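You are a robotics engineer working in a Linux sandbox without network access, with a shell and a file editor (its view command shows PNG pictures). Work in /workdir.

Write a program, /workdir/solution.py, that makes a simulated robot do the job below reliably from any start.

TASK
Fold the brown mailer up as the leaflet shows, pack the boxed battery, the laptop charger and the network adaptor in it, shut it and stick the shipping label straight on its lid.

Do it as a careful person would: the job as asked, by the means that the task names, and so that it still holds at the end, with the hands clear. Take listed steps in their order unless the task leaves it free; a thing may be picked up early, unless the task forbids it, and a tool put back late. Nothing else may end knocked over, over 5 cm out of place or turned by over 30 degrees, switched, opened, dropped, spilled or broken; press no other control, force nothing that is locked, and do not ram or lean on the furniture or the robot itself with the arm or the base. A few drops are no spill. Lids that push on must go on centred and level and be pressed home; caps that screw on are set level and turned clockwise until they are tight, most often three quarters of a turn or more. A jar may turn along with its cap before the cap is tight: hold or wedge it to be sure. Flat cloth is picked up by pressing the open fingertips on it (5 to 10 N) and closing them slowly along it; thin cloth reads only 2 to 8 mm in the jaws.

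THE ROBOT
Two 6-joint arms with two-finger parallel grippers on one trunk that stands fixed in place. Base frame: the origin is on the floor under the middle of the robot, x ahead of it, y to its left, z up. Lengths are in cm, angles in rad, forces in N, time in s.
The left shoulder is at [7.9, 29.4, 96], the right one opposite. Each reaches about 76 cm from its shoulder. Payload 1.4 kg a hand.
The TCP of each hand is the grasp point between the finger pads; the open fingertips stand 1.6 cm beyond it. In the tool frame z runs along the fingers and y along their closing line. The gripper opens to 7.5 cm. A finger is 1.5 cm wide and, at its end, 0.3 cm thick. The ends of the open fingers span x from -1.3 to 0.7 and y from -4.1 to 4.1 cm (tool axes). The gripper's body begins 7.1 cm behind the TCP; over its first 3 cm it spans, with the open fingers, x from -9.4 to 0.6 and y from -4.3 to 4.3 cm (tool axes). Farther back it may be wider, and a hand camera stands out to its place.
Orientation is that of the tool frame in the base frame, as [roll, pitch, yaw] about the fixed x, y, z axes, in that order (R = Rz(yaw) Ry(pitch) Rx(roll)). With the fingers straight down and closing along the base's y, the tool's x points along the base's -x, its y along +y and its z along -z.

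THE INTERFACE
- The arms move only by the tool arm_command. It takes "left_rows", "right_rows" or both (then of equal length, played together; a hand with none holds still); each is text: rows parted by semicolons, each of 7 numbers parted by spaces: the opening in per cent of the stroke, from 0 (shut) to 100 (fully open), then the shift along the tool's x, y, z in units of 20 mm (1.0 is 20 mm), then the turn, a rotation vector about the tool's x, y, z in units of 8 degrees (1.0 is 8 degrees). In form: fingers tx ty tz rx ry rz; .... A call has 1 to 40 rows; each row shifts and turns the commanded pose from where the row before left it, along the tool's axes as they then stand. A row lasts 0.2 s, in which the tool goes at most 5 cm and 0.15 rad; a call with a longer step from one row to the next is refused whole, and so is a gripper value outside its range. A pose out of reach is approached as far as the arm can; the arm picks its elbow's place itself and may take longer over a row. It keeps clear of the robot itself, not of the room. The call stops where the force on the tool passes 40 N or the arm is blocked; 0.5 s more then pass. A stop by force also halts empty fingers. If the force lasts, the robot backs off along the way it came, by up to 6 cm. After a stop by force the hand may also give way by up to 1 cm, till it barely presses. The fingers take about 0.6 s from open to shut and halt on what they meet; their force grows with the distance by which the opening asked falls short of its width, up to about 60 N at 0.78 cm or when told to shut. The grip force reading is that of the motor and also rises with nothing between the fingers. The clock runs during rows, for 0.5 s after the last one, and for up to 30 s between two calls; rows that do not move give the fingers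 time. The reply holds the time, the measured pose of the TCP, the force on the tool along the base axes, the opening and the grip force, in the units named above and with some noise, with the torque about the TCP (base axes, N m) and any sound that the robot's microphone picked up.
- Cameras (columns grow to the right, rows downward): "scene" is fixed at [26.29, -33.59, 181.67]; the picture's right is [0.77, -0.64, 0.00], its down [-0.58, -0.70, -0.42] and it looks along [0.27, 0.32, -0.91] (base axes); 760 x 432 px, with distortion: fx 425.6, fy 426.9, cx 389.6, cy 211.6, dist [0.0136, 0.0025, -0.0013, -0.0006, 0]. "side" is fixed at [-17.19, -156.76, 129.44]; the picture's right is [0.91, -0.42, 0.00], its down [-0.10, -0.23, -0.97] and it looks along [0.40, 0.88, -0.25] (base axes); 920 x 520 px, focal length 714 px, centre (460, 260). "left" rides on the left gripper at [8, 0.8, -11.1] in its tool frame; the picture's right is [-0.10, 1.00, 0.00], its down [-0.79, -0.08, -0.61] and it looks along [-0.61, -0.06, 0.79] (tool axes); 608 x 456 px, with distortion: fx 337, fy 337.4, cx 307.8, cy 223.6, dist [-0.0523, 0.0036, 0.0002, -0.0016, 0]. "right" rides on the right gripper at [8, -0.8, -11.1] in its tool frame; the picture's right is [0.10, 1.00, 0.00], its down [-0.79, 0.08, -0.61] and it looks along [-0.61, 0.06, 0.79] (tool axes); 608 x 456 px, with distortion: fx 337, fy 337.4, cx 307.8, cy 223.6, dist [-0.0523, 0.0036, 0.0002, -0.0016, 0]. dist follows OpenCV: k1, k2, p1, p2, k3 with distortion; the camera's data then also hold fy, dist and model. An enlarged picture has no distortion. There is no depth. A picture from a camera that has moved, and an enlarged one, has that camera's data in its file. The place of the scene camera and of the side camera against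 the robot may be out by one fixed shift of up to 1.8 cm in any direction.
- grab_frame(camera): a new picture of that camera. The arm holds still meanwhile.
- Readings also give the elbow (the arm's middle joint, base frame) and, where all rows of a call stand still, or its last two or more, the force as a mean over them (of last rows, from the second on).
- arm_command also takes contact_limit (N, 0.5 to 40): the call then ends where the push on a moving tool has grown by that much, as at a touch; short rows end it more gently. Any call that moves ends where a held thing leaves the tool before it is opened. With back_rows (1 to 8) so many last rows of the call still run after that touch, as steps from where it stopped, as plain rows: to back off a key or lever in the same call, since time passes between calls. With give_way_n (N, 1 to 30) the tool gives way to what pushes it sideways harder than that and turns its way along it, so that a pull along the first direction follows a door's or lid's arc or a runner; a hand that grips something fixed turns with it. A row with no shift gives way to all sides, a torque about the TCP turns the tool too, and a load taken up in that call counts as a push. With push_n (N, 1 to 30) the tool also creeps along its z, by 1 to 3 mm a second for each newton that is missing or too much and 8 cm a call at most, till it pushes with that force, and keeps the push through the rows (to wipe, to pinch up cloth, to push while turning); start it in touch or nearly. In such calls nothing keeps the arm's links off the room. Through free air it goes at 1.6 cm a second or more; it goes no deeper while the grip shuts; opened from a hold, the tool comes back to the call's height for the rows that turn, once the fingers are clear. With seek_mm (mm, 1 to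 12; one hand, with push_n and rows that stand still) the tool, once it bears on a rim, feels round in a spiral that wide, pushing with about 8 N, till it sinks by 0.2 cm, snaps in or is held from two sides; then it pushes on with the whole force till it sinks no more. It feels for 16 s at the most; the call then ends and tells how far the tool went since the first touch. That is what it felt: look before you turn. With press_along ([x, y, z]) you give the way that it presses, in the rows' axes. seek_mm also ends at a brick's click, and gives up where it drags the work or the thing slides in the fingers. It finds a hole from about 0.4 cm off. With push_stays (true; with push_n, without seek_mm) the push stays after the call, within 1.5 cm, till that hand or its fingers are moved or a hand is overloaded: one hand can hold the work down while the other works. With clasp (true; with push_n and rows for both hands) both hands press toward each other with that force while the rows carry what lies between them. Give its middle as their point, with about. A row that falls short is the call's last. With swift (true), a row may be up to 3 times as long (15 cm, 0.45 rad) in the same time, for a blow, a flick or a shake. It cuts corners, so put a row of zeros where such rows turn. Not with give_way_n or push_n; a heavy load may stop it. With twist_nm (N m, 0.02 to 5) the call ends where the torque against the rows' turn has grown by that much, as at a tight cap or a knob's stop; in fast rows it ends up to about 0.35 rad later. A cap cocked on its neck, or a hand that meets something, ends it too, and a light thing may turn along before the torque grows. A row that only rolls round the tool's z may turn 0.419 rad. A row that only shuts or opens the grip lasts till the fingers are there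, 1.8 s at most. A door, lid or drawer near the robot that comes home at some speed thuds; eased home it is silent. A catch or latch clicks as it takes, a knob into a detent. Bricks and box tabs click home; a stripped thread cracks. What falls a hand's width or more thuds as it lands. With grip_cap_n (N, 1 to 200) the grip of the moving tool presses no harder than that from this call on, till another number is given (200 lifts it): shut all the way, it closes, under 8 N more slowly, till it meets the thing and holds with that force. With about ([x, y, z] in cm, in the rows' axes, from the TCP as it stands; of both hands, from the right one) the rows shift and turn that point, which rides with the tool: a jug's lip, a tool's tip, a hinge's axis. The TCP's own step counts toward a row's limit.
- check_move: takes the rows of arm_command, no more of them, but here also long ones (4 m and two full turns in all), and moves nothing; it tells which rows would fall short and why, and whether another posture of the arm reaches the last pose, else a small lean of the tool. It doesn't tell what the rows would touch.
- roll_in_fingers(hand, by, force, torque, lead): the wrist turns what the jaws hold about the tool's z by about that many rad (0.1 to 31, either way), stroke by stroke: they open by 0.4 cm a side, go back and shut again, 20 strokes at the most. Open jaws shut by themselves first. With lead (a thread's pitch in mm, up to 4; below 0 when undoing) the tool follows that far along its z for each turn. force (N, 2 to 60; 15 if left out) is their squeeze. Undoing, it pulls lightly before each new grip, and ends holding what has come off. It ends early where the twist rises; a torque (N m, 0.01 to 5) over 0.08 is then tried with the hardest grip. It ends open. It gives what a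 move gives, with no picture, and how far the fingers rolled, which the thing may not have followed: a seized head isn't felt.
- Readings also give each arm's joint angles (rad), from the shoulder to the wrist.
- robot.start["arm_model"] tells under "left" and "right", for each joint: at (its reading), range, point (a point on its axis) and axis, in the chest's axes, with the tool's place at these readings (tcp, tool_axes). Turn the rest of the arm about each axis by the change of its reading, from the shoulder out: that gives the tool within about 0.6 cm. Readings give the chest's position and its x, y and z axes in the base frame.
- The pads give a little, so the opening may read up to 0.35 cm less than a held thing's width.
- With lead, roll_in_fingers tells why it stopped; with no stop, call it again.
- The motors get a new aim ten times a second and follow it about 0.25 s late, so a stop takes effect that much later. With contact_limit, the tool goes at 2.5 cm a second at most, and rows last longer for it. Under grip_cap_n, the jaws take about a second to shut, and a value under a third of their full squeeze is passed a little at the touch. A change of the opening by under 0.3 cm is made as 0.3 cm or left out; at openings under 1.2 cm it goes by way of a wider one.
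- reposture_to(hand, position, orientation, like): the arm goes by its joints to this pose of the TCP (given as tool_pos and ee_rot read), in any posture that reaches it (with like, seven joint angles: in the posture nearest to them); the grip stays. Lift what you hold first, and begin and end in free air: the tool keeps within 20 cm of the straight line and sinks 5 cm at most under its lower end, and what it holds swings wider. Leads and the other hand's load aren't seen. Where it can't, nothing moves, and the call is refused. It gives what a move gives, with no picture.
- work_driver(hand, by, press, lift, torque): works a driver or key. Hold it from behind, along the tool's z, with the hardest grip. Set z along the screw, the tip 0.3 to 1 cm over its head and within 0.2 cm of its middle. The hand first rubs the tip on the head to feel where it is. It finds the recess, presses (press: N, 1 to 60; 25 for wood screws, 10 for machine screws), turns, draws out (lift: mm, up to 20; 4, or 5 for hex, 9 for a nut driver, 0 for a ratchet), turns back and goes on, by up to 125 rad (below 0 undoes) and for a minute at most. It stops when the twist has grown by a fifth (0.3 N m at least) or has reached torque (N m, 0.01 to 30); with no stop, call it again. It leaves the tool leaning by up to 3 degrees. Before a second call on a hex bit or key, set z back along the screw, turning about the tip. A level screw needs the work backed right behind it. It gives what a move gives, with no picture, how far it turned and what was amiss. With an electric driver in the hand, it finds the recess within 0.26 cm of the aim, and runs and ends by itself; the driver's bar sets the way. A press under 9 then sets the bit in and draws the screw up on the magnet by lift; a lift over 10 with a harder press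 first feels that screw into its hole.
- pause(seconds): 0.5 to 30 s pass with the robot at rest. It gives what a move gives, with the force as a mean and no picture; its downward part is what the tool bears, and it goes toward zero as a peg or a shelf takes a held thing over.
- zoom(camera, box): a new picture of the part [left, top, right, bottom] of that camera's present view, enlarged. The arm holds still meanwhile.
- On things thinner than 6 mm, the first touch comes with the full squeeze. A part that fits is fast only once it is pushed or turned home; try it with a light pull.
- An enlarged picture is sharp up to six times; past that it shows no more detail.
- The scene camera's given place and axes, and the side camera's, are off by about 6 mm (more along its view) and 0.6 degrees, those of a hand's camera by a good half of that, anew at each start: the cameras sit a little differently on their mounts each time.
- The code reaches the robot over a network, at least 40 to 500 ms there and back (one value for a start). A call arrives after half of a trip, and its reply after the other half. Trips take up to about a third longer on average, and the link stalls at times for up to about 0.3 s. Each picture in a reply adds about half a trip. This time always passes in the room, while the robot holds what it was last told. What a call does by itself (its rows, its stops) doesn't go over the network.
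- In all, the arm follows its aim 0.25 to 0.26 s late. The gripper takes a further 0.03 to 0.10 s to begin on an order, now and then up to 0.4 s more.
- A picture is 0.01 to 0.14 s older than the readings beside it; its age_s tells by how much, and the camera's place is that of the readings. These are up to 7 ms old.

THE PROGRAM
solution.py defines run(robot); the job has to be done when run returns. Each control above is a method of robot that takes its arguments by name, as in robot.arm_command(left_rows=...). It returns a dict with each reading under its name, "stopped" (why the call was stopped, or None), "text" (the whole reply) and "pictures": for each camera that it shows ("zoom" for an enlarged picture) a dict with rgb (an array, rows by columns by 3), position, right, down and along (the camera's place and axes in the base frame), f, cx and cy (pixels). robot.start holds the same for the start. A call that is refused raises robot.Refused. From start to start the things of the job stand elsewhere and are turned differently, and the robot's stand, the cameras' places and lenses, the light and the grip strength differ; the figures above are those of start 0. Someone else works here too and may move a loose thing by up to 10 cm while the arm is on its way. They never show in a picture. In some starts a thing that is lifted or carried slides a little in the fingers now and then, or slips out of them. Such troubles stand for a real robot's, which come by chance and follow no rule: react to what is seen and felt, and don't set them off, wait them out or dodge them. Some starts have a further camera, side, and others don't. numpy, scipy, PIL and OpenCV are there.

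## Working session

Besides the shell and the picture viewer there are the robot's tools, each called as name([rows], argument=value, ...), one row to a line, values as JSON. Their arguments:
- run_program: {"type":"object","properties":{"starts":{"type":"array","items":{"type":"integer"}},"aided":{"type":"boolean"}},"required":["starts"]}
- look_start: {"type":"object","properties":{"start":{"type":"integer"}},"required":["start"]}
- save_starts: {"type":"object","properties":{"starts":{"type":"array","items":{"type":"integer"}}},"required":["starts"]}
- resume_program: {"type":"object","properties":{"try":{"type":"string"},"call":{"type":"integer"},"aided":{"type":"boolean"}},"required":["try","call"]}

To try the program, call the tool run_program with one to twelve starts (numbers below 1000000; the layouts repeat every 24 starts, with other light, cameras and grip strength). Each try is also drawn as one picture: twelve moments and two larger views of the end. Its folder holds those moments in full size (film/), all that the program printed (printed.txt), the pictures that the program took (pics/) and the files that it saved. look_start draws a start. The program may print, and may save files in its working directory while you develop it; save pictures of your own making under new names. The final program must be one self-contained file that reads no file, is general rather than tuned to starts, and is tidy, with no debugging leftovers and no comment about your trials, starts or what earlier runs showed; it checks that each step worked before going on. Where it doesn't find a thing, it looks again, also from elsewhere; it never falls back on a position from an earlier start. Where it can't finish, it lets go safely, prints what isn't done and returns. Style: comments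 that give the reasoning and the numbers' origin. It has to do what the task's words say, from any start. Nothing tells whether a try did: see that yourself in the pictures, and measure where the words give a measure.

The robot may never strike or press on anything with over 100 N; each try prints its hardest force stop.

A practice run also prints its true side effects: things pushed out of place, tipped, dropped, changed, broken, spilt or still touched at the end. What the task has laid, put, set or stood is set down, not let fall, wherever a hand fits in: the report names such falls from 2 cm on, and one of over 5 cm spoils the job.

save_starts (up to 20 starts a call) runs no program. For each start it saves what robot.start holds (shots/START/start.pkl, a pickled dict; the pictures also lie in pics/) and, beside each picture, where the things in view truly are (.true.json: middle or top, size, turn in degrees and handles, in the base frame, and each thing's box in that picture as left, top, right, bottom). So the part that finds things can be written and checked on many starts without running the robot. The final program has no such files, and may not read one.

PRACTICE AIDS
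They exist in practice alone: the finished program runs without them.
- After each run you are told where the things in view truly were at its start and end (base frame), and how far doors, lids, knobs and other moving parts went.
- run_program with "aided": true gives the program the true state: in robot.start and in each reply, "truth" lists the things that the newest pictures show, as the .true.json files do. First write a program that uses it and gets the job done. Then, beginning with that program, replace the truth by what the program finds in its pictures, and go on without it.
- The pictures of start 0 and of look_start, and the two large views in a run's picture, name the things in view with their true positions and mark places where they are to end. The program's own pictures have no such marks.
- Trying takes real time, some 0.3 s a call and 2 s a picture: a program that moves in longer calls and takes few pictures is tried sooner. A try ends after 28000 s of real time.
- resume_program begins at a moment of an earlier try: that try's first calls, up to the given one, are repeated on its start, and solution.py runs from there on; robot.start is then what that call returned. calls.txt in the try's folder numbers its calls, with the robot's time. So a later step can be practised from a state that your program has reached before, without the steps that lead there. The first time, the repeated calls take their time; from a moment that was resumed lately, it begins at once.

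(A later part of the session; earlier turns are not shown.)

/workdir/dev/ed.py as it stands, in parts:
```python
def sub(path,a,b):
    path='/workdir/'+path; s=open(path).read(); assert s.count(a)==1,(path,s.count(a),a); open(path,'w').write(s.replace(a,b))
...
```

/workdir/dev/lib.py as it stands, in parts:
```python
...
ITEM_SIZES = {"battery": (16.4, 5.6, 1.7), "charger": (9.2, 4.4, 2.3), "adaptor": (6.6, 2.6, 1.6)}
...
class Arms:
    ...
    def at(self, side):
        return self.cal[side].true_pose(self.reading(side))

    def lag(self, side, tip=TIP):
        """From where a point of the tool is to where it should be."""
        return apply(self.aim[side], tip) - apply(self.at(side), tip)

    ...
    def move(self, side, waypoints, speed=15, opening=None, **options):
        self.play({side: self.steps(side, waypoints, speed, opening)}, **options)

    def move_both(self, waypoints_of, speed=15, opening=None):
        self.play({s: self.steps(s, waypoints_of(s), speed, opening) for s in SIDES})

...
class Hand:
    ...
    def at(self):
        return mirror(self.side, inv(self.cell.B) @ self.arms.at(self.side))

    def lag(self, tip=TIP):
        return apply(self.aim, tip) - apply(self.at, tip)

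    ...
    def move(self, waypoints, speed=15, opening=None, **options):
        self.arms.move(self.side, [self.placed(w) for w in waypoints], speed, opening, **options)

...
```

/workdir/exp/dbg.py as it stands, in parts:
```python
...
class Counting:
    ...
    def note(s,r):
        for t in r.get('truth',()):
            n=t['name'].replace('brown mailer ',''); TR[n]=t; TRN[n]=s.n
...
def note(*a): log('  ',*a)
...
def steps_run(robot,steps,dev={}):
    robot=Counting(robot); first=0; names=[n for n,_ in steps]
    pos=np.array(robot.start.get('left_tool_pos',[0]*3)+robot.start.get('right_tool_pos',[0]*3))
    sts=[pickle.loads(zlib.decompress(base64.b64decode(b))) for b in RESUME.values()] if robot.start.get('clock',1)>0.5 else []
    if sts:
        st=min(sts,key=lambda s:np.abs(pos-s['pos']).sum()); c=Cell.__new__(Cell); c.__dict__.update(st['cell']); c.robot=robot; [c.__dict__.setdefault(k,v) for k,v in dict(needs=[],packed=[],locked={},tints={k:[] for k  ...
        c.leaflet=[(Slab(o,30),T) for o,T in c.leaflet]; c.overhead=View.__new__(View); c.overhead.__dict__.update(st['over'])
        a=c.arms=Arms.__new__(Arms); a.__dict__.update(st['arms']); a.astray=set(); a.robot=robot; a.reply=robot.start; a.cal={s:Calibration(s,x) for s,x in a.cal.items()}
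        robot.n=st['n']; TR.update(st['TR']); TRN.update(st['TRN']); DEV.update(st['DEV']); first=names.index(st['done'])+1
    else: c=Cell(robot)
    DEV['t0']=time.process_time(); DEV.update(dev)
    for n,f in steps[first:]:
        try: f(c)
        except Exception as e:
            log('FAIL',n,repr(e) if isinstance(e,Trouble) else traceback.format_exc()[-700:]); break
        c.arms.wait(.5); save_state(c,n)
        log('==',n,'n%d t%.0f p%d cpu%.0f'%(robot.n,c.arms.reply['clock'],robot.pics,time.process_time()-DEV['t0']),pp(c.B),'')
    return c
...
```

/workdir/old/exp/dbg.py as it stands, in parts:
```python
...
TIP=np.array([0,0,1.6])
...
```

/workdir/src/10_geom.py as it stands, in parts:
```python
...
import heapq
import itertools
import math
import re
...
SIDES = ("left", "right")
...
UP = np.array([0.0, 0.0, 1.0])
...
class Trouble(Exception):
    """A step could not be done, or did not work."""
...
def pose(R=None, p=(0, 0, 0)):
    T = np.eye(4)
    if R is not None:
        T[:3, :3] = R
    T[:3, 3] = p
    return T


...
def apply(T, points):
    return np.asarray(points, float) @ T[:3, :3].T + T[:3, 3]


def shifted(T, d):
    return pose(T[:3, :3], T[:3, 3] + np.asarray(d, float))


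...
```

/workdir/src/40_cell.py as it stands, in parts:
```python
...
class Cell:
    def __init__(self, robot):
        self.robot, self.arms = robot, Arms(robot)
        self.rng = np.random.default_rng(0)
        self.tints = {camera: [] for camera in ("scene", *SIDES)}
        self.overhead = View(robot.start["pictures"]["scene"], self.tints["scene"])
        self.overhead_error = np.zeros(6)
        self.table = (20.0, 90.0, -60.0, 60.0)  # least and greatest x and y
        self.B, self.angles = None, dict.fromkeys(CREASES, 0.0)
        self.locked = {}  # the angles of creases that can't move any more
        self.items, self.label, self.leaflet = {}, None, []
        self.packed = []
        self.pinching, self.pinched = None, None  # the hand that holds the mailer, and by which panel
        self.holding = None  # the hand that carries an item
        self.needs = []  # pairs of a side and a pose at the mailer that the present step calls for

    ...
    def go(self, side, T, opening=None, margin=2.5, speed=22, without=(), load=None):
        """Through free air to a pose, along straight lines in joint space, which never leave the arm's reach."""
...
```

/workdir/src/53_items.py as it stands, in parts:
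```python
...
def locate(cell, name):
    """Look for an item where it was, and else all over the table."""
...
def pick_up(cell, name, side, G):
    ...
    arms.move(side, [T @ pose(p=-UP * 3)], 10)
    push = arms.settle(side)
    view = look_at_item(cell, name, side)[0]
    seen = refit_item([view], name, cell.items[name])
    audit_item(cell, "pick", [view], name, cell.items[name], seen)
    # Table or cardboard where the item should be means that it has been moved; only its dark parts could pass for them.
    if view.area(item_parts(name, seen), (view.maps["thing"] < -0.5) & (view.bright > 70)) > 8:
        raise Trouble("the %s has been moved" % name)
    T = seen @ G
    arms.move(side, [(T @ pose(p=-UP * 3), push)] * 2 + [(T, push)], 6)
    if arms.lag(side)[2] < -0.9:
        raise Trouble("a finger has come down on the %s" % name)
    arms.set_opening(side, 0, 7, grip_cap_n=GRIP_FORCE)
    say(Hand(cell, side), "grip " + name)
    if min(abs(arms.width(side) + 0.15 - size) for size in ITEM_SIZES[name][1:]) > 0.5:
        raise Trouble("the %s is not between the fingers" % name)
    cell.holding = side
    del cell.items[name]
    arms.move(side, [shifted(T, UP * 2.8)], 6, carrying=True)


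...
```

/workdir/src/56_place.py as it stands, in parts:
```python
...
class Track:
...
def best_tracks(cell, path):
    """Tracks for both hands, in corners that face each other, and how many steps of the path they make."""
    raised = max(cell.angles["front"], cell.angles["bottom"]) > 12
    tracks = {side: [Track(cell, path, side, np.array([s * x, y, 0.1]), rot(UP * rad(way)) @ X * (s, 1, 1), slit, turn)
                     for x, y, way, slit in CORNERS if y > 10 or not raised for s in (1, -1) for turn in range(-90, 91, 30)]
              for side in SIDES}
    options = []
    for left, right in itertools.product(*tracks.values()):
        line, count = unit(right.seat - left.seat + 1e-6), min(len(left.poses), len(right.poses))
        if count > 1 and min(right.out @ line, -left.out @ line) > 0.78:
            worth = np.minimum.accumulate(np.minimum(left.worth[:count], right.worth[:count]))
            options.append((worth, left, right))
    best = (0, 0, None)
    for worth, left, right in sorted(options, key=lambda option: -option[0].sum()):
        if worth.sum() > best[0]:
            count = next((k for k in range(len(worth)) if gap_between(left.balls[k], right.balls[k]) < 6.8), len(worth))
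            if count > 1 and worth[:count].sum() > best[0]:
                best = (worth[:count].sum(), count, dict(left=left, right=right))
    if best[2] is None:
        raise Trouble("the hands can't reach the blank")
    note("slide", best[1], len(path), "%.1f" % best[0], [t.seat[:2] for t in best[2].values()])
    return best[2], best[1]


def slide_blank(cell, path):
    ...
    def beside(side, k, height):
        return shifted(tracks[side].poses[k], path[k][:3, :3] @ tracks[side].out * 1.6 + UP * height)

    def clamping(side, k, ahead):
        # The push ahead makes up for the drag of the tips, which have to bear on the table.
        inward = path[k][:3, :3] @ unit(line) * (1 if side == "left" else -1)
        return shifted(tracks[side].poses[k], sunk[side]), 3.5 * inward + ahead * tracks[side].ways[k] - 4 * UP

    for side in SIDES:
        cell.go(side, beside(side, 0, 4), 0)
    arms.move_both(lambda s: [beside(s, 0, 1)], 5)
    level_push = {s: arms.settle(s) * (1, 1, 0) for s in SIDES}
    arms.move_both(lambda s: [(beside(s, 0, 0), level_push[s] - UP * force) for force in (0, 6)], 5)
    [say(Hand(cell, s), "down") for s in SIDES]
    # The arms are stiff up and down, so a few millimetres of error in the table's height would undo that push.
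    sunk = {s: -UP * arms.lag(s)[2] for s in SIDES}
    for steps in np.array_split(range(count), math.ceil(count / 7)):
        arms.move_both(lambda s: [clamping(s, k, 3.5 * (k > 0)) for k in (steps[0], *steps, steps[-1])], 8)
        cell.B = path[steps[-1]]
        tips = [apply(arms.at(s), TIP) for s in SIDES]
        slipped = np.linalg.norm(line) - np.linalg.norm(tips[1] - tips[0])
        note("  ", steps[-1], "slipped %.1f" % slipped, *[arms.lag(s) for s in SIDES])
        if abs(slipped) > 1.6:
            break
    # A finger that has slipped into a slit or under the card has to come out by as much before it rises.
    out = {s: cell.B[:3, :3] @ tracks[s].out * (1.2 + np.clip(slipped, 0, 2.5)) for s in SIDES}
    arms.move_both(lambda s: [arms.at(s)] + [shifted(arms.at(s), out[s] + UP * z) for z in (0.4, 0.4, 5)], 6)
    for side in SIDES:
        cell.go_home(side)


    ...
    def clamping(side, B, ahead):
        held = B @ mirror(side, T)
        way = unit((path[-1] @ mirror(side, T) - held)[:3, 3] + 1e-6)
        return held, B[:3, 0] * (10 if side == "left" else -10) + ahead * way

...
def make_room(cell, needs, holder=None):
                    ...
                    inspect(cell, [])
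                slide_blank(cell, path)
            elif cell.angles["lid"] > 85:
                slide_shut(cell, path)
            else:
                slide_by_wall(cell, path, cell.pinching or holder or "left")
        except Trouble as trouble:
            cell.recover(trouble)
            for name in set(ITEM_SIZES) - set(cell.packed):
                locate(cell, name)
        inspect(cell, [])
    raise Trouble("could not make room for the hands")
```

```bash
cd /workdir; cp -r src old/src_ctx26a; head -30 src/10_geom.py; cat > /tmp/e.py <<'E'
from ed import sub
sub('src/56_place.py','''        if count > 1 and min(right.out @ line, -left.out @ line) > 0.78:
            worth = np.minimum.accumulate(np.minimum(left.worth[:count], right.worth[:count]))
            options.append((worth, left, right))
''','''        facing = min(right.out @ line, -left.out @ line)
        if count > 1 and facing > 0.7:
            # A fingertip tends to slip from a corner that is over 38 degrees off that line, so it is the last resort.
            worth = np.minimum.accumulate(np.minimum(left.worth[:count], right.worth[:count]))
            options.append((worth * (1 if facing > 0.78 else 0.05), left, right))
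''')
sub('src/56_place.py','''    for steps in np.array_split(range(count), math.ceil(count / 7)):
        arms.move_both(lambda s: [clamping(s, k, 3.5 * (k > 0)) for k in (steps[0], *steps, steps[-1])], 8)
        cell.B = path[steps[-1]]
        tips = [apply(arms.at(s), TIP) for s in SIDES]
        slipped = np.linalg.norm(line) - np.linalg.norm(tips[1] - tips[0])
        note("  ", steps[-1], "slipped %.1f" % slipped, *[arms.lag(s) for s in SIDES])
        if abs(slipped) > 1.6:
            break
    # A finger that has slipped into a slit or under the card has to come out by as much before it rises.
    out = {s: cell.B[:3, :3] @ tracks[s].out * (1.2 + np.clip(slipped, 0, 2.5)) for s in SIDES}
    arms.move_both(lambda s: [arms.at(s)] + [shifted(arms.at(s), out[s] + UP * z) for z in (0.4, 0.4, 5)], 6)
    for side in SIDES:
''','''    try:
        for steps in np.array_split(range(count), math.ceil(count / 7)):
            arms.move_both(lambda s: [clamping(s, k, 3.5 * (k > 0)) for k in (steps[0], *steps, steps[-1])], 8)
            cell.B = path[steps[-1]]
            note("  ", steps[-1], "slipped %.1f" % slipped(), *[arms.lag(s) for s in SIDES])
            if abs(slipped()) > 1.6:
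                break
    finally:
        # A finger that has slipped into a slit or under the card has to come out by as much before it rises.
        out = {s: cell.B[:3, :3] @ tracks[s].out * (1.2 + np.clip(slipped(), 0, 2.5)) for s in SIDES}
        arms.move_both(lambda s: [arms.at(s)] + [shifted(arms.at(s), out[s] + UP * z) for z in (0.4, 0.4, 5)], 6)
    for side in SIDES:
''')
sub('src/56_place.py','''    for side in SIDES:
        cell.go(side, beside(side, 0, 4), 0)
''','''    def slipped():
        return np.linalg.norm(line) - np.linalg.norm(apply(arms.at("right"), TIP) - apply(arms.at("left"), TIP))

    for side in SIDES:
        cell.go(side, beside(side, 0, 4), 0)
''')
sub('src/56_place.py','''            for name in set(ITEM_SIZES) - set(cell.packed):
                locate(cell, name)
''','''            for name in sorted(set(ITEM_SIZES) - set(cell.packed)):
                # One that the mailer hides just now is looked for again when it is to be packed.
                with contextlib.suppress(Trouble):
                    locate(cell, name)
''')
sub('src/10_geom.py','import itertools\n','import contextlib\nimport itertools\n')
sub('src/53_items.py','''    T = seen @ G
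    arms.move(side, [(T @ pose(p=-UP * 3), push)] * 2 + [(T, push)], 6)
''','''    # With the arm stretched out, the fingers may stand higher than it reads. After shutting on nothing they go deeper.
    T = shifted(seen @ G, -UP * min(0.6 * cell.misses[name], 1.2))
    arms.move(side, [(T @ pose(p=-UP * 3), push)] * 2 + [(T, push)], 6)
''')
sub('src/53_items.py','''        raise Trouble("the %s is not between the fingers" % name)
    cell.holding = side
''','''        cell.misses[name] += 1
        raise Trouble("the %s is not between the fingers" % name)
    cell.holding, cell.misses[name] = side, 0
''')
sub('src/40_cell.py','''        self.packed = []
''','''        self.packed, self.misses = [], dict.fromkeys(ITEM_SIZES, 0)  # and how many grasps in a row have failed
''')
E
cd dev; PYTHONPATH=. python3 /tmp/e.py; cd ..; sed -i 's/dict(needs=\[\],packed=\[\],/dict(needs=[],packed=[],misses=dict.fromkeys(ITEM_SIZES,0),/' exp/dbg.py; python3 build.py exp/dbg.py exp/trk.py exp/a.py; grep -n "misses" dev/state.py; time dev/py /tmp/v3.py 10 15
```

```text
"""Fold a roll-end mailer as its leaflet shows, pack three items in it, shut it and label it.

The arms are soft and their readings are some degrees off, so they and the scene camera are first calibrated on the
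flat blank. From then on a model of the mailer, with one angle for each crease, is fitted to pictures after every
step: it tells whether the step worked, where the hands have to go next, and what they must keep clear of.
"""
import copy
import heapq
import itertools
import math
import re

import cv2
import numpy as np
from scipy.spatial import ConvexHull
from scipy.spatial.distance import cdist
from scipy.spatial.transform import Rotation

# ---------------------------------------------------------------------------
# Geometry helpers. Lengths are in cm; poses are 4 x 4 matrices.
# ---------------------------------------------------------------------------
SIDES = ("left", "right")
OTHER = {"left": "right", "right": "left"}
UP = np.array([0.0, 0.0, 1.0])
rad = math.radians


class Trouble(Exception):
    """A step could not be done, or did not work."""

15 172_start111 0 19/45 21/27N 8/8
15 172_start111 1 19/45 3/28 21/27N 8/8
15 172_start111 2 19/45 6/29 24/25V
15 172_start111 3 26/45N 20/20
15 172_start111 4 19/45 20/26N 7/7
15 172_start111 5 19/45 21/27N 8/8
15 172_start111 6 26/42V 19/19
15 172_start111 7 19/45 20/26N 7/7
15 172_start111 8 18/45 21/27N 8/8
15 172_start111 9 18/45 22/28N 7/7
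real	0m26.239s
user	0m48.695s
sys	0m0.391s
```

run_program(starts=[131,137,143,138,155,159,161,144,146,149,153,164], aided=true)

```text
start 131: the program ran to its end; ended at 1990 s after 942 calls; force stops 0; side effects: none; picture: runs/175_start131/film.png
truly, at the start (base frame, cm): brown mailer middle [40.3, -12.5, 74.1], turned 32.0 degrees; boxed battery middle [54.7, 27.2, 74.8], turned 155.0 degrees; brown mailer inside top [40.1, -12.2, 74.3], turned 32.0 degrees; laptop charger middle [30.5, 31.7, 75.1], turned -147.0 degrees; network adaptor middle [26.5, -31.5, 74.8], turned 41.0 degrees; shipping label middle [43.4, -39.2, 81.5], turned -81.0 degrees; brown mailer left outer wall middle [28.4, -19.9, 74.1], turned to -0.0 degrees (shut 90.0, open 0.0); brown mailer left front ear middle [34.4, -26.0, 74.1], turned to -0.0 degrees (shut 90.0, open 0.0); brown mailer front wall middle [44.8, -19.7, 74.1], turned to -0.0 degrees (shut 90.0, open 0.0); brown mailer left wall top middle [25.0, -22.0, 74.1], turned to -0.0 degrees (shut 90.0, open 0.0); brown mailer left back ear middle [25.6, -11.8, 74.1], turned to 0.0 degrees (shut 90.0, open 0.0); brown mailer back wall middle [35.8, -5.2, 74.1], turned to -0.0 degrees (shut 90.0, open 0.0); brown mailer left inner wall middle [21.7, -24.0, 74.1], turned to -0.0 degrees (shut 90.0, open 0.0); brown mailer tuck flap middle [27.1, 8.7, 74.1], turned to -0.0 degrees (shut 90.0, open 0.0); brown mailer lid middle [31.4, 1.9, 74.1], turned to -0.0 degrees (shut 90.0, open 0.0); brown mailer left lid wing middle [21.3, -4.5, 74.1], turned to 0.0 degrees (shut 90.0, open 0.0)
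truly, at the end (base frame, cm): brown mailer middle [36.7, 2.8, 74.1], turned -91.0 degrees; boxed battery middle [36.9, 3.1, 75.1], turned 89.0 degrees; brown mailer inside top [37.1, 2.8, 74.3], turned -91.0 degrees; laptop charger middle [36.8, 5.7, 77.1], turned 89.0 degrees; network adaptor middle [37.5, -2.3, 76.8], turned 0.0 degrees; shipping label middle [36.0, 1.3, 81.4], turned -90.0 degrees; label feeder middle [47.8, -38.4, 77.7], turned -81.0 degrees; brown mailer left wall top middle [36.8, 12.8, 81.4], turned to 91.1 degrees (shut 90.0, open 0.0); brown mailer left front ear middle [34.0, 12.9, 77.7], turned to 89.4 degrees (shut 90.0, open 0.0); brown mailer left outer wall middle [36.8, 13.2, 77.8], turned to 89.6 degrees (shut 90.0, open 0.0); brown mailer left lid wing middle [37.1, 12.1, 78.6], turned to 89.2 degrees (shut 90.0, open 0.0); brown mailer left inner wall middle [36.8, 12.5, 77.9], turned to 88.3 degrees (shut 90.0, open 0.0); brown mailer left back ear middle [39.5, 12.8, 77.6], turned to 89.4 degrees (shut 90.0, open 0.0); brown mailer right wall top middle [36.6, -7.2, 81.5], turned to 90.2 degrees (shut 90.0, open 0.0); brown mailer right front ear middle [33.8, -7.2, 77.7], turned to 89.4 degrees (shut 90.0, open 0.0); brown mailer right outer wall middle [36.6, -7.5, 77.8], turned to 89.6 degrees (shut 90.0, open 0.0)
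truly, parts that move: brown mailer left outer wall turns from 90 (shut) to 0 (open) degrees: -0 at the start, -0.1 to 90.4 on the way, 89.6 at the end; brown mailer left front ear turns from 90 (shut) to 0 (open) degrees: -0 at the start, -7 to 147.5 on the way, 89.4 at the end; brown mailer front wall turns from 90 (shut) to 0 (open) degrees: -0 at the start, -0.4 to 139.9 on the way, 89.3 at the end; brown mailer left wall top turns from 90 (shut) to 0 (open) degrees: -0 at the start, -0.4 to 91.5 on the way, 91.1 at the end; brown mailer left back ear turns from 90 (shut) to 0 (open) degrees: 0 at the start, -29.5 to 161.1 on the way, 89.4 at the end; brown mailer back wall turns from 90 (shut) to 0 (open) degrees: -0 at the start, -0.1 to 149 on the way, 91 at the end; brown mailer left inner wall turns from 90 (shut) to 0 (open) degrees: -0 at the start, -0 to 109.4 on the way, 88.3 at the end; brown mailer tuck flap turns from 90 (shut) to 0 (open) degrees: -0 at the start, -3.9 to 134.1 on the way, 88.2 at the end
Still to do: pack the battery.
Still to do: pack the adaptor.

start 137: the program ran to its end; ended at 738 s after 339 calls; force stops 3, the hardest at 40 N; side effects: none; picture: runs/175_start137/film.png
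truly, at the start (base frame, cm): brown mailer middle [46.3, 11.0, 74.1], turned -131.0 degrees; boxed battery middle [56.3, 42.3, 74.8], turned -80.0 degrees; brown mailer inside top [46.6, 10.7, 74.3], turned -131.0 degrees; laptop charger middle [40.1, 38.3, 75.1], turned 157.0 degrees; network adaptor middle [35.0, -16.1, 74.8], turned -124.0 degrees; shipping label middle [44.5, -29.2, 81.5], turned -65.0 degrees; brown mailer right inner wall middle [32.0, -5.5, 74.1], turned to 0.0 degrees (shut 90.0, open 0.0); brown mailer right wall top middle [34.5, -2.6, 74.1], turned to 0.0 degrees (shut 90.0, open 0.0); brown mailer right outer wall middle [37.1, 0.4, 74.1], turned to -0.0 degrees (shut 90.0, open 0.0); brown mailer right back ear middle [44.7, -3.7, 74.1], turned to 0.0 degrees (shut 90.0, open 0.0); brown mailer front wall middle [39.9, 16.6, 74.1], turned to -0.0 degrees (shut 90.0, open 0.0); brown mailer right front ear middle [32.0, 7.3, 74.1], turned to -0.0 degrees (shut 90.0, open 0.0); brown mailer left front ear middle [48.0, 25.6, 74.1], turned to -0.0 degrees (shut 90.0, open 0.0); brown mailer right lid wing middle [51.2, -9.0, 74.1], turned to 0.0 degrees (shut 90.0, open 0.0); label feeder middle [48.6, -27.3, 77.7], turned -65.0 degrees; brown mailer left outer wall middle [55.5, 21.5, 74.1], turned to -0.0 degrees (shut 90.0, open 0.0)
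truly, at the end (base frame, cm): brown mailer middle [34.2, 11.2, 74.2], turned -116.0 degrees; boxed battery middle [40.7, 58.4, 74.8], turned -179.0 degrees; brown mailer inside top [34.6, 11.1, 74.3], turned -116.0 degrees; laptop charger middle [38.9, 46.2, 75.1], turned -135.0 degrees; network adaptor middle [32.8, -33.3, 74.8], turned -89.0 degrees; shipping label middle [44.5, -29.2, 81.5], turned -65.0 degrees; brown mailer left front ear middle [32.0, 25.8, 74.2], turned to -0.0 degrees (shut 90.0, open 0.0); brown mailer left wall top middle [42.1, 27.4, 74.2], turned to 0.4 degrees (shut 90.0, open 0.0); brown mailer left inner wall middle [43.9, 30.9, 74.2], turned to 0.4 degrees (shut 90.0, open 0.0); brown mailer left outer wall middle [40.4, 23.8, 74.2], turned to -0.0 degrees (shut 90.0, open 0.0); label feeder middle [48.6, -27.3, 77.7], turned -65.0 degrees; brown mailer front wall middle [26.6, 15.0, 74.2], turned to 0.4 degrees (shut 90.0, open 0.0); brown mailer right inner wall middle [24.6, -8.4, 74.2], turned to 0.3 degrees (shut 90.0, open 0.0); brown mailer left back ear middle [47.1, 18.5, 74.2], turned to 0.3 degrees (shut 90.0, open 0.0); brown mailer right wall top middle [26.3, -4.9, 74.2], turned to 0.3 degrees (shut 90.0, open 0.0); brown mailer right front ear middle [21.4, 4.0, 74.2], turned to 0.5 degrees (shut 90.0, open 0.0)
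truly, parts that move: brown mailer right inner wall turns from 90 (shut) to 0 (open) degrees: 0 at the start, 0 to 0.3 on the way, 0.3 at the end; brown mailer right wall top turns from 90 (shut) to 0 (open) degrees: 0 at the start, 0 to 0.4 on the way, 0.3 at the end; brown mailer right outer wall turns from 90 (shut) to 0 (open) degrees: -0 at the start, -0 to 0.5 on the way, -0 at the end; brown mailer right back ear turns from 90 (shut) to 0 (open) degrees: 0 at the start, 0 to 2.3 on the way, 0.7 at the end; brown mailer front wall turns from 90 (shut) to 0 (open) degrees: -0 at the start, -0.3 to 0.8 on the way, 0.4 at the end; brown mailer right front ear turns from 90 (shut) to 0 (open) degrees: -0 at the start, -0 to 1.3 on the way, 0.5 at the end; brown mailer left front ear turns from 90 (shut) to 0 (open) degrees: -0 at the start, -0.4 to 1.5 on the way, -0 at the end; brown mailer right lid wing turns from 90 (shut) to 0 (open) degrees: 0 at the start, 0 to 1.6 on the way, 1.2 at the end

start 143: the program ran to its end; ended at 1834 s after 816 calls; force stops 0; side effects: none; picture: runs/175_start143/film.png
truly, at the start (base frame, cm): brown mailer middle [36.4, -7.2, 74.1], turned -80.0 degrees; boxed battery middle [55.2, 22.4, 74.8], turned -170.0 degrees; brown mailer inside top [36.8, -7.1, 74.3], turned -80.0 degrees; laptop charger middle [33.2, 30.5, 75.1], turned 22.0 degrees; network adaptor middle [30.6, -36.5, 74.8], turned -91.0 degrees; shipping label middle [37.4, -45.7, 81.5], turned -94.0 degrees; brown mailer left front ear middle [26.0, 3.3, 74.1], turned to -0.0 degrees (shut 90.0, open 0.0); brown mailer left outer wall middle [33.9, 6.6, 74.1], turned to -0.0 degrees (shut 90.0, open 0.0); brown mailer left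 wall top middle [33.2, 10.5, 74.1], turned to 0.0 degrees (shut 90.0, open 0.0); brown mailer left inner wall middle [32.5, 14.4, 74.1], turned to 0.0 degrees (shut 90.0, open 0.0); brown mailer right wall top middle [39.6, -24.9, 74.1], turned to 0.0 degrees (shut 90.0, open 0.0); brown mailer right inner wall middle [40.3, -28.7, 74.1], turned to 0.0 degrees (shut 90.0, open 0.0); brown mailer right front ear middle [30.3, -20.6, 74.1], turned to -0.0 degrees (shut 90.0, open 0.0); brown mailer right outer wall middle [38.9, -20.9, 74.1], turned to -0.0 degrees (shut 90.0, open 0.0); brown mailer front wall middle [28.0, -8.7, 74.1], turned to -0.0 degrees (shut 90.0, open 0.0); brown mailer left back ear middle [42.5, 6.3, 74.1], turned to 0.0 degrees (shut 90.0, open 0.0)
truly, at the end (base frame, cm): brown mailer middle [35.5, 0.9, 74.1], turned -90.0 degrees; boxed battery middle [35.4, 1.1, 75.1], turned 89.0 degrees; brown mailer inside top [35.9, 0.9, 74.3], turned -90.0 degrees; laptop charger middle [35.4, 3.5, 77.1], turned -91.0 degrees; network adaptor middle [35.7, -4.1, 76.8], turned -1.0 degrees; shipping label middle [35.1, -0.1, 81.4], turned -88.0 degrees; label feeder middle [41.7, -45.9, 77.7], turned -94.0 degrees; brown mailer left wall top middle [35.5, 10.9, 81.4], turned to 90.5 degrees (shut 90.0, open 0.0); brown mailer left front ear middle [32.8, 10.9, 77.7], turned to 89.4 degrees (shut 90.0, open 0.0); brown mailer right wall top middle [35.4, -9.1, 81.4], turned to 91.1 degrees (shut 90.0, open 0.0); brown mailer left outer wall middle [35.5, 11.3, 77.8], turned to 89.6 degrees (shut 90.0, open 0.0); brown mailer left lid wing middle [35.8, 10.1, 78.6], turned to 89.2 degrees (shut 90.0, open 0.0); brown mailer left inner wall middle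 [35.5, 10.6, 77.9], turned to 88.9 degrees (shut 90.0, open 0.0); brown mailer left back ear middle [38.2, 10.9, 77.6], turned to 89.4 degrees (shut 90.0, open 0.0); brown mailer right front ear middle [32.6, -9.1, 77.7], turned to 89.4 degrees (shut 90.0, open 0.0); brown mailer right outer wall middle [35.4, -9.4, 77.8], turned to 89.6 degrees (shut 90.0, open 0.0)
truly, parts that move: brown mailer left front ear turns from 90 (shut) to 0 (open) degrees: -0 at the start, -6.7 to 152.5 on the way, 89.4 at the end; brown mailer left outer wall turns from 90 (shut) to 0 (open) degrees: -0 at the start, -0.1 to 90.3 on the way, 89.6 at the end; brown mailer left wall top turns from 90 (shut) to 0 (open) degrees: 0 at the start, -0.4 to 91.1 on the way, 90.5 at the end; brown mailer left inner wall turns from 90 (shut) to 0 (open) degrees: 0 at the start, 0 to 110.2 on the way, 88.9 at the end; brown mailer right wall top turns from 90 (shut) to 0 (open) degrees: 0 at the start, -0.1 to 92.4 on the way, 91.1 at the end; brown mailer right inner wall turns from 90 (shut) to 0 (open) degrees: 0 at the start, 0 to 111 on the way, 88.4 at the end; brown mailer right front ear turns from 90 (shut) to 0 (open) degrees: -0 at the start, -6.7 to 149.8 on the way, 89.4 at the end; brown mailer right outer wall turns from 90 (shut) to 0 (open) degrees: -0 at the start, -0 to 90.1 on the way, 89.6 at the end
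Still to do: fold in the right back ear.

start 138: the program ran to its end; ended at 2014 s after 843 calls; force stops 0; side effects: none; picture: runs/175_start138/film.png
truly, at the start (base frame, cm): brown mailer middle [46.4, -21.0, 74.1], turned -16.0 degrees; boxed battery middle [40.9, 26.0, 74.8], turned -12.0 degrees; brown mailer inside top [46.5, -20.6, 74.3], turned -16.0 degrees; laptop charger middle [30.1, 11.0, 75.1], turned 158.0 degrees; network adaptor middle [27.8, -36.9, 74.8], turned 95.0 degrees; shipping label middle [35.1, -38.5, 81.5], turned -115.0 degrees; brown mailer left front ear middle [32.5, -25.8, 74.1], turned to -0.0 degrees (shut 90.0, open 0.0); label feeder middle [39.2, -40.4, 77.7], turned -115.0 degrees; brown mailer front wall middle [44.1, -29.2, 74.1], turned to -0.0 degrees (shut 90.0, open 0.0); brown mailer left outer wall middle [33.0, -17.2, 74.1], turned to -0.0 degrees (shut 90.0, open 0.0); brown mailer left lid wing middle [39.6, -1.6, 74.1], turned to 0.0 degrees (shut 90.0, open 0.0); brown mailer left wall top middle [29.1, -16.1, 74.1], turned to 0.0 degrees (shut 90.0, open 0.0); brown mailer left back ear middle [37.0, -9.6, 74.1], turned to 0.0 degrees (shut 90.0, open 0.0); brown mailer left inner wall middle [25.4, -15.0, 74.1], turned to 0.0 degrees (shut 90.0, open 0.0); brown mailer back wall middle [48.8, -12.7, 74.1], turned to -0.0 degrees (shut 90.0, open 0.0); brown mailer right front ear middle [55.9, -32.3, 74.1], turned to -0.0 degrees (shut 90.0, open 0.0)
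truly, at the end (base frame, cm): brown mailer middle [36.7, 0.5, 74.1], turned -86.0 degrees; boxed battery middle [37.0, 0.1, 75.1], turned -86.0 degrees; brown mailer inside top [37.1, 0.6, 74.3], turned -86.0 degrees; laptop charger middle [36.8, 3.6, 77.1], turned 92.0 degrees; network adaptor middle [37.0, -4.7, 76.8], turned -176.0 degrees; shipping label middle [36.4, -0.9, 81.4], turned -84.0 degrees; label feeder middle [39.1, -40.4, 77.7], turned -115.0 degrees; brown mailer left wall top middle [36.0, 10.5, 81.5], turned to 89.7 degrees (shut 90.0, open 0.0); brown mailer right wall top middle [37.4, -9.5, 81.5], turned to 81.9 degrees (shut 90.0, open 0.0); brown mailer left front ear middle [33.2, 10.3, 77.7], turned to 89.4 degrees (shut 90.0, open 0.0); brown mailer left outer wall middle [36.0, 10.9, 77.8], turned to 89.6 degrees (shut 90.0, open 0.0); brown mailer left lid wing middle [36.3, 9.8, 78.6], turned to 89.2 degrees (shut 90.0, open 0.0); brown mailer left inner wall middle [36.0, 10.1, 77.9], turned to 89.8 degrees (shut 90.0, open 0.0); brown mailer right front ear middle [34.7, -9.6, 77.7], turned to 89.4 degrees (shut 90.0, open 0.0); brown mailer left back ear middle [38.7, 10.7, 77.6], turned to 89.4 degrees (shut 90.0, open 0.0); brown mailer right outer wall middle [37.5, -9.8, 77.8], turned to 89.7 degrees (shut 90.0, open 0.0)
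truly, parts that move: brown mailer left front ear turns from 90 (shut) to 0 (open) degrees: -0 at the start, -7.9 to 160.4 on the way, 89.4 at the end; brown mailer front wall turns from 90 (shut) to 0 (open) degrees: -0 at the start, -0 to 140.4 on the way, 89.3 at the end; brown mailer left outer wall turns from 90 (shut) to 0 (open) degrees: -0 at the start, -0.1 to 90.4 on the way, 89.6 at the end; brown mailer left lid wing turns from 90 (shut) to 0 (open) degrees: 0 at the start, -0.7 to 125 on the way, 89.2 at the end; brown mailer left wall top turns from 90 (shut) to 0 (open) degrees: 0 at the start, -0.4 to 98.6 on the way, 89.7 at the end; brown mailer left back ear turns from 90 (shut) to 0 (open) degrees: 0 at the start, -30.5 to 158.8 on the way, 89.4 at the end; brown mailer left inner wall turns from 90 (shut) to 0 (open) degrees: 0 at the start, -0.2 to 111 on the way, 89.8 at the end; brown mailer back wall turns from 90 (shut) to 0 (open) degrees: -0 at the start, -0 to 149.3 on the way, 91 at the end
Still to do: pack the adaptor.

start 155: the program ran to its end; ended at 1714 s after 787 calls; force stops 0; side effects: none; picture: runs/175_start155/film.png
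truly, at the start (base frame, cm): brown mailer middle [40.3, -12.5, 74.1], turned 32.0 degrees; boxed battery middle [54.7, 27.2, 74.8], turned 155.0 degrees; brown mailer inside top [40.1, -12.2, 74.3], turned 32.0 degrees; laptop charger middle [30.5, 31.7, 75.1], turned -147.0 degrees; network adaptor middle [26.5, -31.5, 74.8], turned 41.0 degrees; shipping label middle [43.4, -39.2, 81.5], turned -81.0 degrees; brown mailer left front ear middle [34.4, -26.0, 74.1], turned to -0.0 degrees (shut 90.0, open 0.0); brown mailer left outer wall middle [28.4, -19.9, 74.1], turned to -0.0 degrees (shut 90.0, open 0.0); brown mailer left wall top middle [25.0, -22.0, 74.1], turned to -0.0 degrees (shut 90.0, open 0.0); brown mailer left inner wall middle [21.7, -24.0, 74.1], turned to -0.0 degrees (shut 90.0, open 0.0); brown mailer left back ear middle [25.6, -11.8, 74.1], turned to 0.0 degrees (shut 90.0, open 0.0); brown mailer front wall middle [44.8, -19.7, 74.1], turned to -0.0 degrees (shut 90.0, open 0.0); label feeder middle [47.8, -38.4, 77.7], turned -81.0 degrees; brown mailer back wall middle [35.8, -5.2, 74.1], turned to -0.0 degrees (shut 90.0, open 0.0); brown mailer left lid wing middle [21.3, -4.5, 74.1], turned to 0.0 degrees (shut 90.0, open 0.0); brown mailer lid middle [31.4, 1.9, 74.1], turned to -0.0 degrees (shut 90.0, open 0.0)
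truly, at the end (base frame, cm): brown mailer middle [37.1, -0.1, 74.1], turned -91.0 degrees; boxed battery middle [37.3, 0.2, 75.1], turned 89.0 degrees; brown mailer inside top [37.5, -0.1, 74.3], turned -91.0 degrees; laptop charger middle [37.2, 2.6, 77.1], turned 89.0 degrees; network adaptor middle [37.8, -5.2, 76.8], turned 0.0 degrees; shipping label middle [37.2, -1.3, 81.4], turned -90.0 degrees; label feeder middle [47.8, -38.4, 77.7], turned -81.0 degrees; brown mailer right wall top middle [37.0, -10.1, 81.4], turned to 91.4 degrees (shut 90.0, open 0.0); brown mailer left wall top middle [37.3, 9.9, 81.4], turned to 91.1 degrees (shut 90.0, open 0.0); brown mailer left front ear middle [34.5, 9.9, 77.7], turned to 89.4 degrees (shut 90.0, open 0.0); brown mailer right front ear middle [34.2, -10.1, 77.7], turned to 89.4 degrees (shut 90.0, open 0.0); brown mailer right outer wall middle [37.0, -10.5, 77.8], turned to 89.6 degrees (shut 90.0, open 0.0); brown mailer left outer wall middle [37.3, 10.2, 77.8], turned to 89.6 degrees (shut 90.0, open 0.0); brown mailer right lid wing middle [37.3, -9.4, 78.6], turned to 89.2 degrees (shut 90.0, open 0.0); brown mailer right inner wall middle [37.0, -9.7, 77.9], turned to 88.1 degrees (shut 90.0, open 0.0); brown mailer left inner wall middle [37.2, 9.5, 77.9], turned to 88.3 degrees (shut 90.0, open 0.0)
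truly, parts that move: brown mailer left front ear turns from 90 (shut) to 0 (open) degrees: -0 at the start, -6.1 to 145.3 on the way, 89.4 at the end; brown mailer left outer wall turns from 90 (shut) to 0 (open) degrees: -0 at the start, -0 to 90.3 on the way, 89.6 at the end; brown mailer left wall top turns from 90 (shut) to 0 (open) degrees: -0 at the start, -0.4 to 93.3 on the way, 91.1 at the end; brown mailer left inner wall turns from 90 (shut) to 0 (open) degrees: -0 at the start, -0 to 110.3 on the way, 88.3 at the end; brown mailer left back ear turns from 90 (shut) to 0 (open) degrees: 0 at the start, -32.1 to 151.8 on the way, 89.4 at the end; brown mailer front wall turns from 90 (shut) to 0 (open) degrees: -0 at the start, -0.1 to 139.1 on the way, 89.3 at the end; brown mailer back wall turns from 90 (shut) to 0 (open) degrees: -0 at the start, -0 to 149.7 on the way, 91 at the end; brown mailer left lid wing turns from 90 (shut) to 0 (open) degrees: 0 at the start, -0.9 to 121.5 on the way, 89.2 at the end
Still to do: pack the adaptor.

start 159: the program ran to its end; ended at 1870 s after 845 calls; force stops 0; side effects: none; picture: runs/175_start159/film.png
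truly, at the start (base frame, cm): brown mailer middle [50.8, 15.6, 74.1], turned 54.0 degrees; boxed battery middle [54.6, 45.9, 74.8], turned 23.0 degrees; brown mailer inside top [50.4, 15.8, 74.3], turned 54.0 degrees; laptop charger middle [36.5, 45.6, 75.1], turned -72.0 degrees; network adaptor middle [31.9, -27.8, 74.8], turned 62.0 degrees; shipping label middle [45.5, -30.5, 81.5], turned -97.0 degrees; brown mailer lid middle [37.0, 25.5, 74.1], turned to -0.0 degrees (shut 90.0, open 0.0); brown mailer tuck flap middle [30.4, 30.1, 74.1], turned to -0.0 degrees (shut 90.0, open 0.0); brown mailer left lid wing middle [30.2, 15.7, 74.1], turned to 0.0 degrees (shut 90.0, open 0.0); brown mailer back wall middle [43.8, 20.6, 74.1], turned to -0.0 degrees (shut 90.0, open 0.0); brown mailer left back ear middle [36.9, 10.6, 74.1], turned to 0.0 degrees (shut 90.0, open 0.0); brown mailer right lid wing middle [44.0, 35.0, 74.1], turned to 0.0 degrees (shut 90.0, open 0.0); brown mailer left inner wall middle [38.0, -2.2, 74.1], turned to 0.0 degrees (shut 90.0, open 0.0); brown mailer left wall top middle [40.3, 1.0, 74.1], turned to 0.0 degrees (shut 90.0, open 0.0); brown mailer right back ear middle [51.0, 30.4, 74.1], turned to 0.0 degrees (shut 90.0, open 0.0); brown mailer left outer wall middle [42.6, 4.2, 74.1], turned to -0.0 degrees (shut 90.0, open 0.0)
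truly, at the end (base frame, cm): brown mailer middle [37.2, -3.0, 74.1], turned -95.0 degrees; boxed battery middle [37.3, -3.0, 75.1], turned 85.0 degrees; brown mailer inside top [37.6, -3.1, 74.3], turned -95.0 degrees; laptop charger middle [37.6, -0.6, 77.1], turned -95.0 degrees; network adaptor middle [37.0, -8.1, 76.8], turned -5.0 degrees; shipping label middle [36.6, -4.5, 81.4], turned -94.0 degrees; brown mailer right wall top middle [36.3, -13.0, 81.4], turned to 93.7 degrees (shut 90.0, open 0.0); brown mailer right front ear middle [33.5, -12.8, 77.7], turned to 89.4 degrees (shut 90.0, open 0.0); brown mailer right outer wall middle [36.3, -13.4, 77.8], turned to 89.6 degrees (shut 90.0, open 0.0); label feeder middle [50.0, -31.0, 77.7], turned -97.0 degrees; brown mailer right lid wing middle [36.6, -12.3, 78.6], turned to 89.2 degrees (shut 90.0, open 0.0); brown mailer right inner wall middle [36.3, -12.6, 77.8], turned to 85.7 degrees (shut 90.0, open 0.0); brown mailer right back ear middle [39.0, -13.3, 77.6], turned to 89.4 degrees (shut 90.0, open 0.0); brown mailer left wall top middle [38.2, 6.9, 81.4], turned to 90.5 degrees (shut 90.0, open 0.0); brown mailer left front ear middle [35.4, 7.2, 77.7], turned to 89.4 degrees (shut 90.0, open 0.0); brown mailer left outer wall middle [38.2, 7.3, 77.8], turned to 89.6 degrees (shut 90.0, open 0.0)
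truly, parts that move: brown mailer lid turns from 90 (shut) to 0 (open) degrees: -0 at the start, -45.4 to 91.5 on the way, 91.5 at the end; brown mailer tuck flap turns from 90 (shut) to 0 (open) degrees: -0 at the start, -0 to 139.2 on the way, 88.2 at the end; brown mailer left lid wing turns from 90 (shut) to 0 (open) degrees: 0 at the start, -0.5 to 123.5 on the way, 89.2 at the end; brown mailer back wall turns from 90 (shut) to 0 (open) degrees: -0 at the start, -0 to 149.7 on the way, 91 at the end; brown mailer left back ear turns from 90 (shut) to 0 (open) degrees: 0 at the start, -31.9 to 162.4 on the way, 89.4 at the end; brown mailer right lid wing turns from 90 (shut) to 0 (open) degrees: 0 at the start, -1.4 to 138.9 on the way, 89.2 at the end; brown mailer left inner wall turns from 90 (shut) to 0 (open) degrees: 0 at the start, 0 to 110.5 on the way, 89 at the end; brown mailer left wall top turns from 90 (shut) to 0 (open) degrees: 0 at the start, -0.4 to 90.9 on the way, 90.5 at the end

start 161: the program ran to its end; ended at 1946 s after 816 calls; force stops 0; side effects: none; picture: runs/175_start161/film.png
truly, at the start (base frame, cm): brown mailer middle [46.3, 11.0, 74.1], turned -131.0 degrees; boxed battery middle [56.3, 42.3, 74.8], turned -80.0 degrees; brown mailer inside top [46.6, 10.7, 74.3], turned -131.0 degrees; laptop charger middle [40.1, 38.3, 75.1], turned 157.0 degrees; network adaptor middle [35.0, -16.1, 74.8], turned -124.0 degrees; shipping label middle [44.5, -29.2, 81.5], turned -65.0 degrees; brown mailer right inner wall middle [32.0, -5.5, 74.1], turned to 0.0 degrees (shut 90.0, open 0.0); brown mailer right wall top middle [34.5, -2.6, 74.1], turned to 0.0 degrees (shut 90.0, open 0.0); brown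 mailer right outer wall middle [37.1, 0.4, 74.1], turned to -0.0 degrees (shut 90.0, open 0.0); brown mailer right front ear middle [32.0, 7.3, 74.1], turned to -0.0 degrees (shut 90.0, open 0.0); brown mailer right back ear middle [44.7, -3.7, 74.1], turned to 0.0 degrees (shut 90.0, open 0.0); brown mailer front wall middle [39.9, 16.6, 74.1], turned to -0.0 degrees (shut 90.0, open 0.0); brown mailer right lid wing middle [51.2, -9.0, 74.1], turned to 0.0 degrees (shut 90.0, open 0.0); brown mailer back wall middle [52.8, 5.3, 74.1], turned to -0.0 degrees (shut 90.0, open 0.0); label feeder middle [48.6, -27.3, 77.7], turned -65.0 degrees; brown mailer lid middle [59.1, -0.2, 74.1], turned to -0.0 degrees (shut 90.0, open 0.0)
truly, at the end (base frame, cm): brown mailer middle [39.3, 1.9, 74.1], turned -87.0 degrees; boxed battery middle [39.5, 2.1, 75.1], turned 94.0 degrees; brown mailer inside top [39.7, 1.9, 74.3], turned -87.0 degrees; laptop charger middle [39.2, 4.8, 77.1], turned 94.0 degrees; network adaptor middle [39.6, -3.1, 76.8], turned -176.0 degrees; shipping label middle [38.8, 0.4, 81.4], turned -85.0 degrees; label feeder middle [48.6, -27.3, 77.7], turned -65.0 degrees; brown mailer left wall top middle [38.7, 11.9, 81.5], turned to 90.1 degrees (shut 90.0, open 0.0); brown mailer right wall top middle [39.9, -8.1, 81.5], turned to 82.2 degrees (shut 90.0, open 0.0); brown mailer left front ear middle [35.9, 11.7, 77.7], turned to 89.4 degrees (shut 90.0, open 0.0); brown mailer left outer wall middle [38.6, 12.2, 77.8], turned to 89.6 degrees (shut 90.0, open 0.0); brown mailer right front ear middle [37.1, -8.3, 77.7], turned to 89.4 degrees (shut 90.0, open 0.0); brown mailer left inner wall middle [38.7, 11.5, 77.9], turned to 89.3 degrees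 (shut 90.0, open 0.0); brown mailer left lid wing middle [39.0, 11.1, 78.6], turned to 89.2 degrees (shut 90.0, open 0.0); brown mailer right outer wall middle [39.9, -8.4, 77.8], turned to 89.7 degrees (shut 90.0, open 0.0); brown mailer left back ear middle [41.3, 12.0, 77.6], turned to 89.4 degrees (shut 90.0, open 0.0)
truly, parts that move: brown mailer right inner wall turns from 90 (shut) to 0 (open) degrees: 0 at the start, -0.8 to 108.1 on the way, 97.1 at the end; brown mailer right wall top turns from 90 (shut) to 0 (open) degrees: 0 at the start, -0.9 to 93.3 on the way, 82.2 at the end; brown mailer right outer wall turns from 90 (shut) to 0 (open) degrees: -0 at the start, -0 to 90.3 on the way, 89.7 at the end; brown mailer right front ear turns from 90 (shut) to 0 (open) degrees: -0 at the start, -8 to 139 on the way, 89.4 at the end; brown mailer right back ear turns from 90 (shut) to 0 (open) degrees: 0 at the start, -28.6 to 156.5 on the way, 89.4 at the end; brown mailer front wall turns from 90 (shut) to 0 (open) degrees: -0 at the start, -0 to 140.4 on the way, 89.3 at the end; brown mailer right lid wing turns from 90 (shut) to 0 (open) degrees: 0 at the start, 0 to 123 on the way, 89.2 at the end; brown mailer back wall turns from 90 (shut) to 0 (open) degrees: -0 at the start, -0 to 148.8 on the way, 91 at the end

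start 144: the program ran to its end; ended at 1977 s after 827 calls; force stops 0; side effects: none; picture: runs/175_start144/film.png
truly, at the start (base frame, cm): brown mailer middle [46.5, -0.7, 74.1], turned -62.0 degrees; boxed battery middle [56.9, 28.3, 74.8], turned 120.0 degrees; brown mailer inside top [46.9, -0.5, 74.3], turned -62.0 degrees; laptop charger middle [38.5, 41.2, 75.1], turned -105.0 degrees; network adaptor middle [36.1, -32.9, 74.8], turned 10.0 degrees; shipping label middle [69.7, -26.9, 81.5], turned -128.0 degrees; brown mailer front wall middle [39.0, -4.6, 74.1], turned to -0.0 degrees (shut 90.0, open 0.0); brown mailer right front ear middle [44.8, -15.3, 74.1], turned to -0.0 degrees (shut 90.0, open 0.0); brown mailer left inner wall middle [36.3, 18.7, 74.1], turned to 0.0 degrees (shut 90.0, open 0.0); brown mailer left wall top middle [38.1, 15.2, 74.1], turned to 0.0 degrees (shut 90.0, open 0.0); brown mailer left front ear middle [33.4, 6.2, 74.1], turned to -0.0 degrees (shut 90.0, open 0.0); brown mailer left outer wall middle [40.0, 11.7, 74.1], turned to -0.0 degrees (shut 90.0, open 0.0); brown mailer right outer wall middle [53.1, -13.0, 74.1], turned to -0.0 degrees (shut 90.0, open 0.0); brown mailer left back ear middle [48.2, 14.0, 74.1], turned to 0.0 degrees (shut 90.0, open 0.0); brown mailer right wall top middle [54.9, -16.6, 74.1], turned to 0.0 degrees (shut 90.0, open 0.0); brown mailer right inner wall middle [56.7, -20.0, 74.1], turned to 0.0 degrees (shut 90.0, open 0.0)
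truly, at the end (base frame, cm): brown mailer middle [37.7, 0.3, 74.1], turned -89.0 degrees; boxed battery middle [37.9, 0.6, 75.1], turned -90.0 degrees; brown mailer inside top [38.1, 0.3, 74.3], turned -89.0 degrees; laptop charger middle [37.9, 3.3, 77.1], turned 91.0 degrees; network adaptor middle [38.6, -4.7, 76.8], turned -179.0 degrees; shipping label middle [37.4, -0.8, 81.4], turned -89.0 degrees; brown mailer left wall top middle [37.5, 10.3, 81.4], turned to 90.6 degrees (shut 90.0, open 0.0); brown mailer right wall top middle [37.9, -9.7, 81.5], turned to 90.1 degrees (shut 90.0, open 0.0); brown mailer left front ear middle [34.7, 10.3, 77.7], turned to 89.4 degrees (shut 90.0, open 0.0); brown mailer right front ear middle [35.1, -9.8, 77.7], turned to 89.4 degrees (shut 90.0, open 0.0); brown mailer left outer wall middle [37.5, 10.7, 77.8], turned to 89.6 degrees (shut 90.0, open 0.0); brown mailer right outer wall middle [37.9, -10.0, 77.8], turned to 89.6 degrees (shut 90.0, open 0.0); brown mailer left inner wall middle [37.5, 9.9, 77.9], turned to 88.8 degrees (shut 90.0, open 0.0); brown mailer left lid wing middle [37.8, 9.5, 78.6], turned to 89.2 degrees (shut 90.0, open 0.0); brown mailer right inner wall middle [37.9, -9.3, 77.9], turned to 89.3 degrees (shut 90.0, open 0.0); brown mailer right lid wing middle [38.1, -8.9, 78.6], turned to 89.2 degrees (shut 90.0, open 0.0)
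truly, parts that move: brown mailer front wall turns from 90 (shut) to 0 (open) degrees: -0 at the start, -0.1 to 141.2 on the way, 89.3 at the end; brown mailer right front ear turns from 90 (shut) to 0 (open) degrees: -0 at the start, -9.8 to 164.8 on the way, 89.4 at the end; brown mailer left inner wall turns from 90 (shut) to 0 (open) degrees: 0 at the start, 0 to 110.5 on the way, 88.8 at the end; brown mailer left wall top turns from 90 (shut) to 0 (open) degrees: 0 at the start, 0 to 94.7 on the way, 90.6 at the end; brown mailer left front ear turns from 90 (shut) to 0 (open) degrees: -0 at the start, -9.8 to 152.1 on the way, 89.4 at the end; brown mailer left outer wall turns from 90 (shut) to 0 (open) degrees: -0 at the start, -0 to 90.3 on the way, 89.6 at the end; brown mailer right outer wall turns from 90 (shut) to 0 (open) degrees: -0 at the start, -0.1 to 90.4 on the way, 89.6 at the end; brown mailer left back ear turns from 90 (shut) to 0 (open) degrees: 0 at the start, -29 to 158.4 on the way, 89.4 at the end

start 146: the program ran to its end; ended at 1591 s after 736 calls; force stops 0; side effects: none; picture: runs/175_start146/film.png
truly, at the start (base frame, cm): brown mailer middle [40.6, 6.5, 74.1], turned -86.0 degrees; boxed battery middle [58.7, 35.0, 74.8], turned -123.0 degrees; brown mailer inside top [41.0, 6.5, 74.3], turned -86.0 degrees; laptop charger middle [39.9, 42.4, 75.1], turned -35.0 degrees; network adaptor middle [54.7, -20.4, 74.8], turned 161.0 degrees; shipping label middle [64.8, -32.1, 81.5], turned -76.0 degrees; brown mailer left front ear middle [31.4, 18.1, 74.1], turned to -0.0 degrees (shut 90.0, open 0.0); brown mailer left outer wall middle [39.7, 20.5, 74.1], turned to -0.0 degrees (shut 90.0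, open 0.0); brown mailer left wall top middle [39.4, 24.4, 74.1], turned to 0.0 degrees (shut 90.0, open 0.0); brown mailer left inner wall middle [39.2, 28.3, 74.1], turned to 0.0 degrees (shut 90.0, open 0.0); brown mailer left back ear middle [48.2, 19.2, 74.1], turned to 0.0 degrees (shut 90.0, open 0.0); brown mailer front wall middle [32.1, 5.9, 74.1], turned to -0.0 degrees (shut 90.0, open 0.0); brown mailer back wall middle [49.2, 7.0, 74.1], turned to -0.0 degrees (shut 90.0, open 0.0); brown mailer left lid wing middle [56.6, 19.4, 74.1], turned to 0.0 degrees (shut 90.0, open 0.0); brown mailer right front ear middle [33.0, -6.2, 74.1], turned to -0.0 degrees (shut 90.0, open 0.0); brown mailer lid middle [57.5, 7.6, 74.1], turned to -0.0 degrees (shut 90.0, open 0.0)
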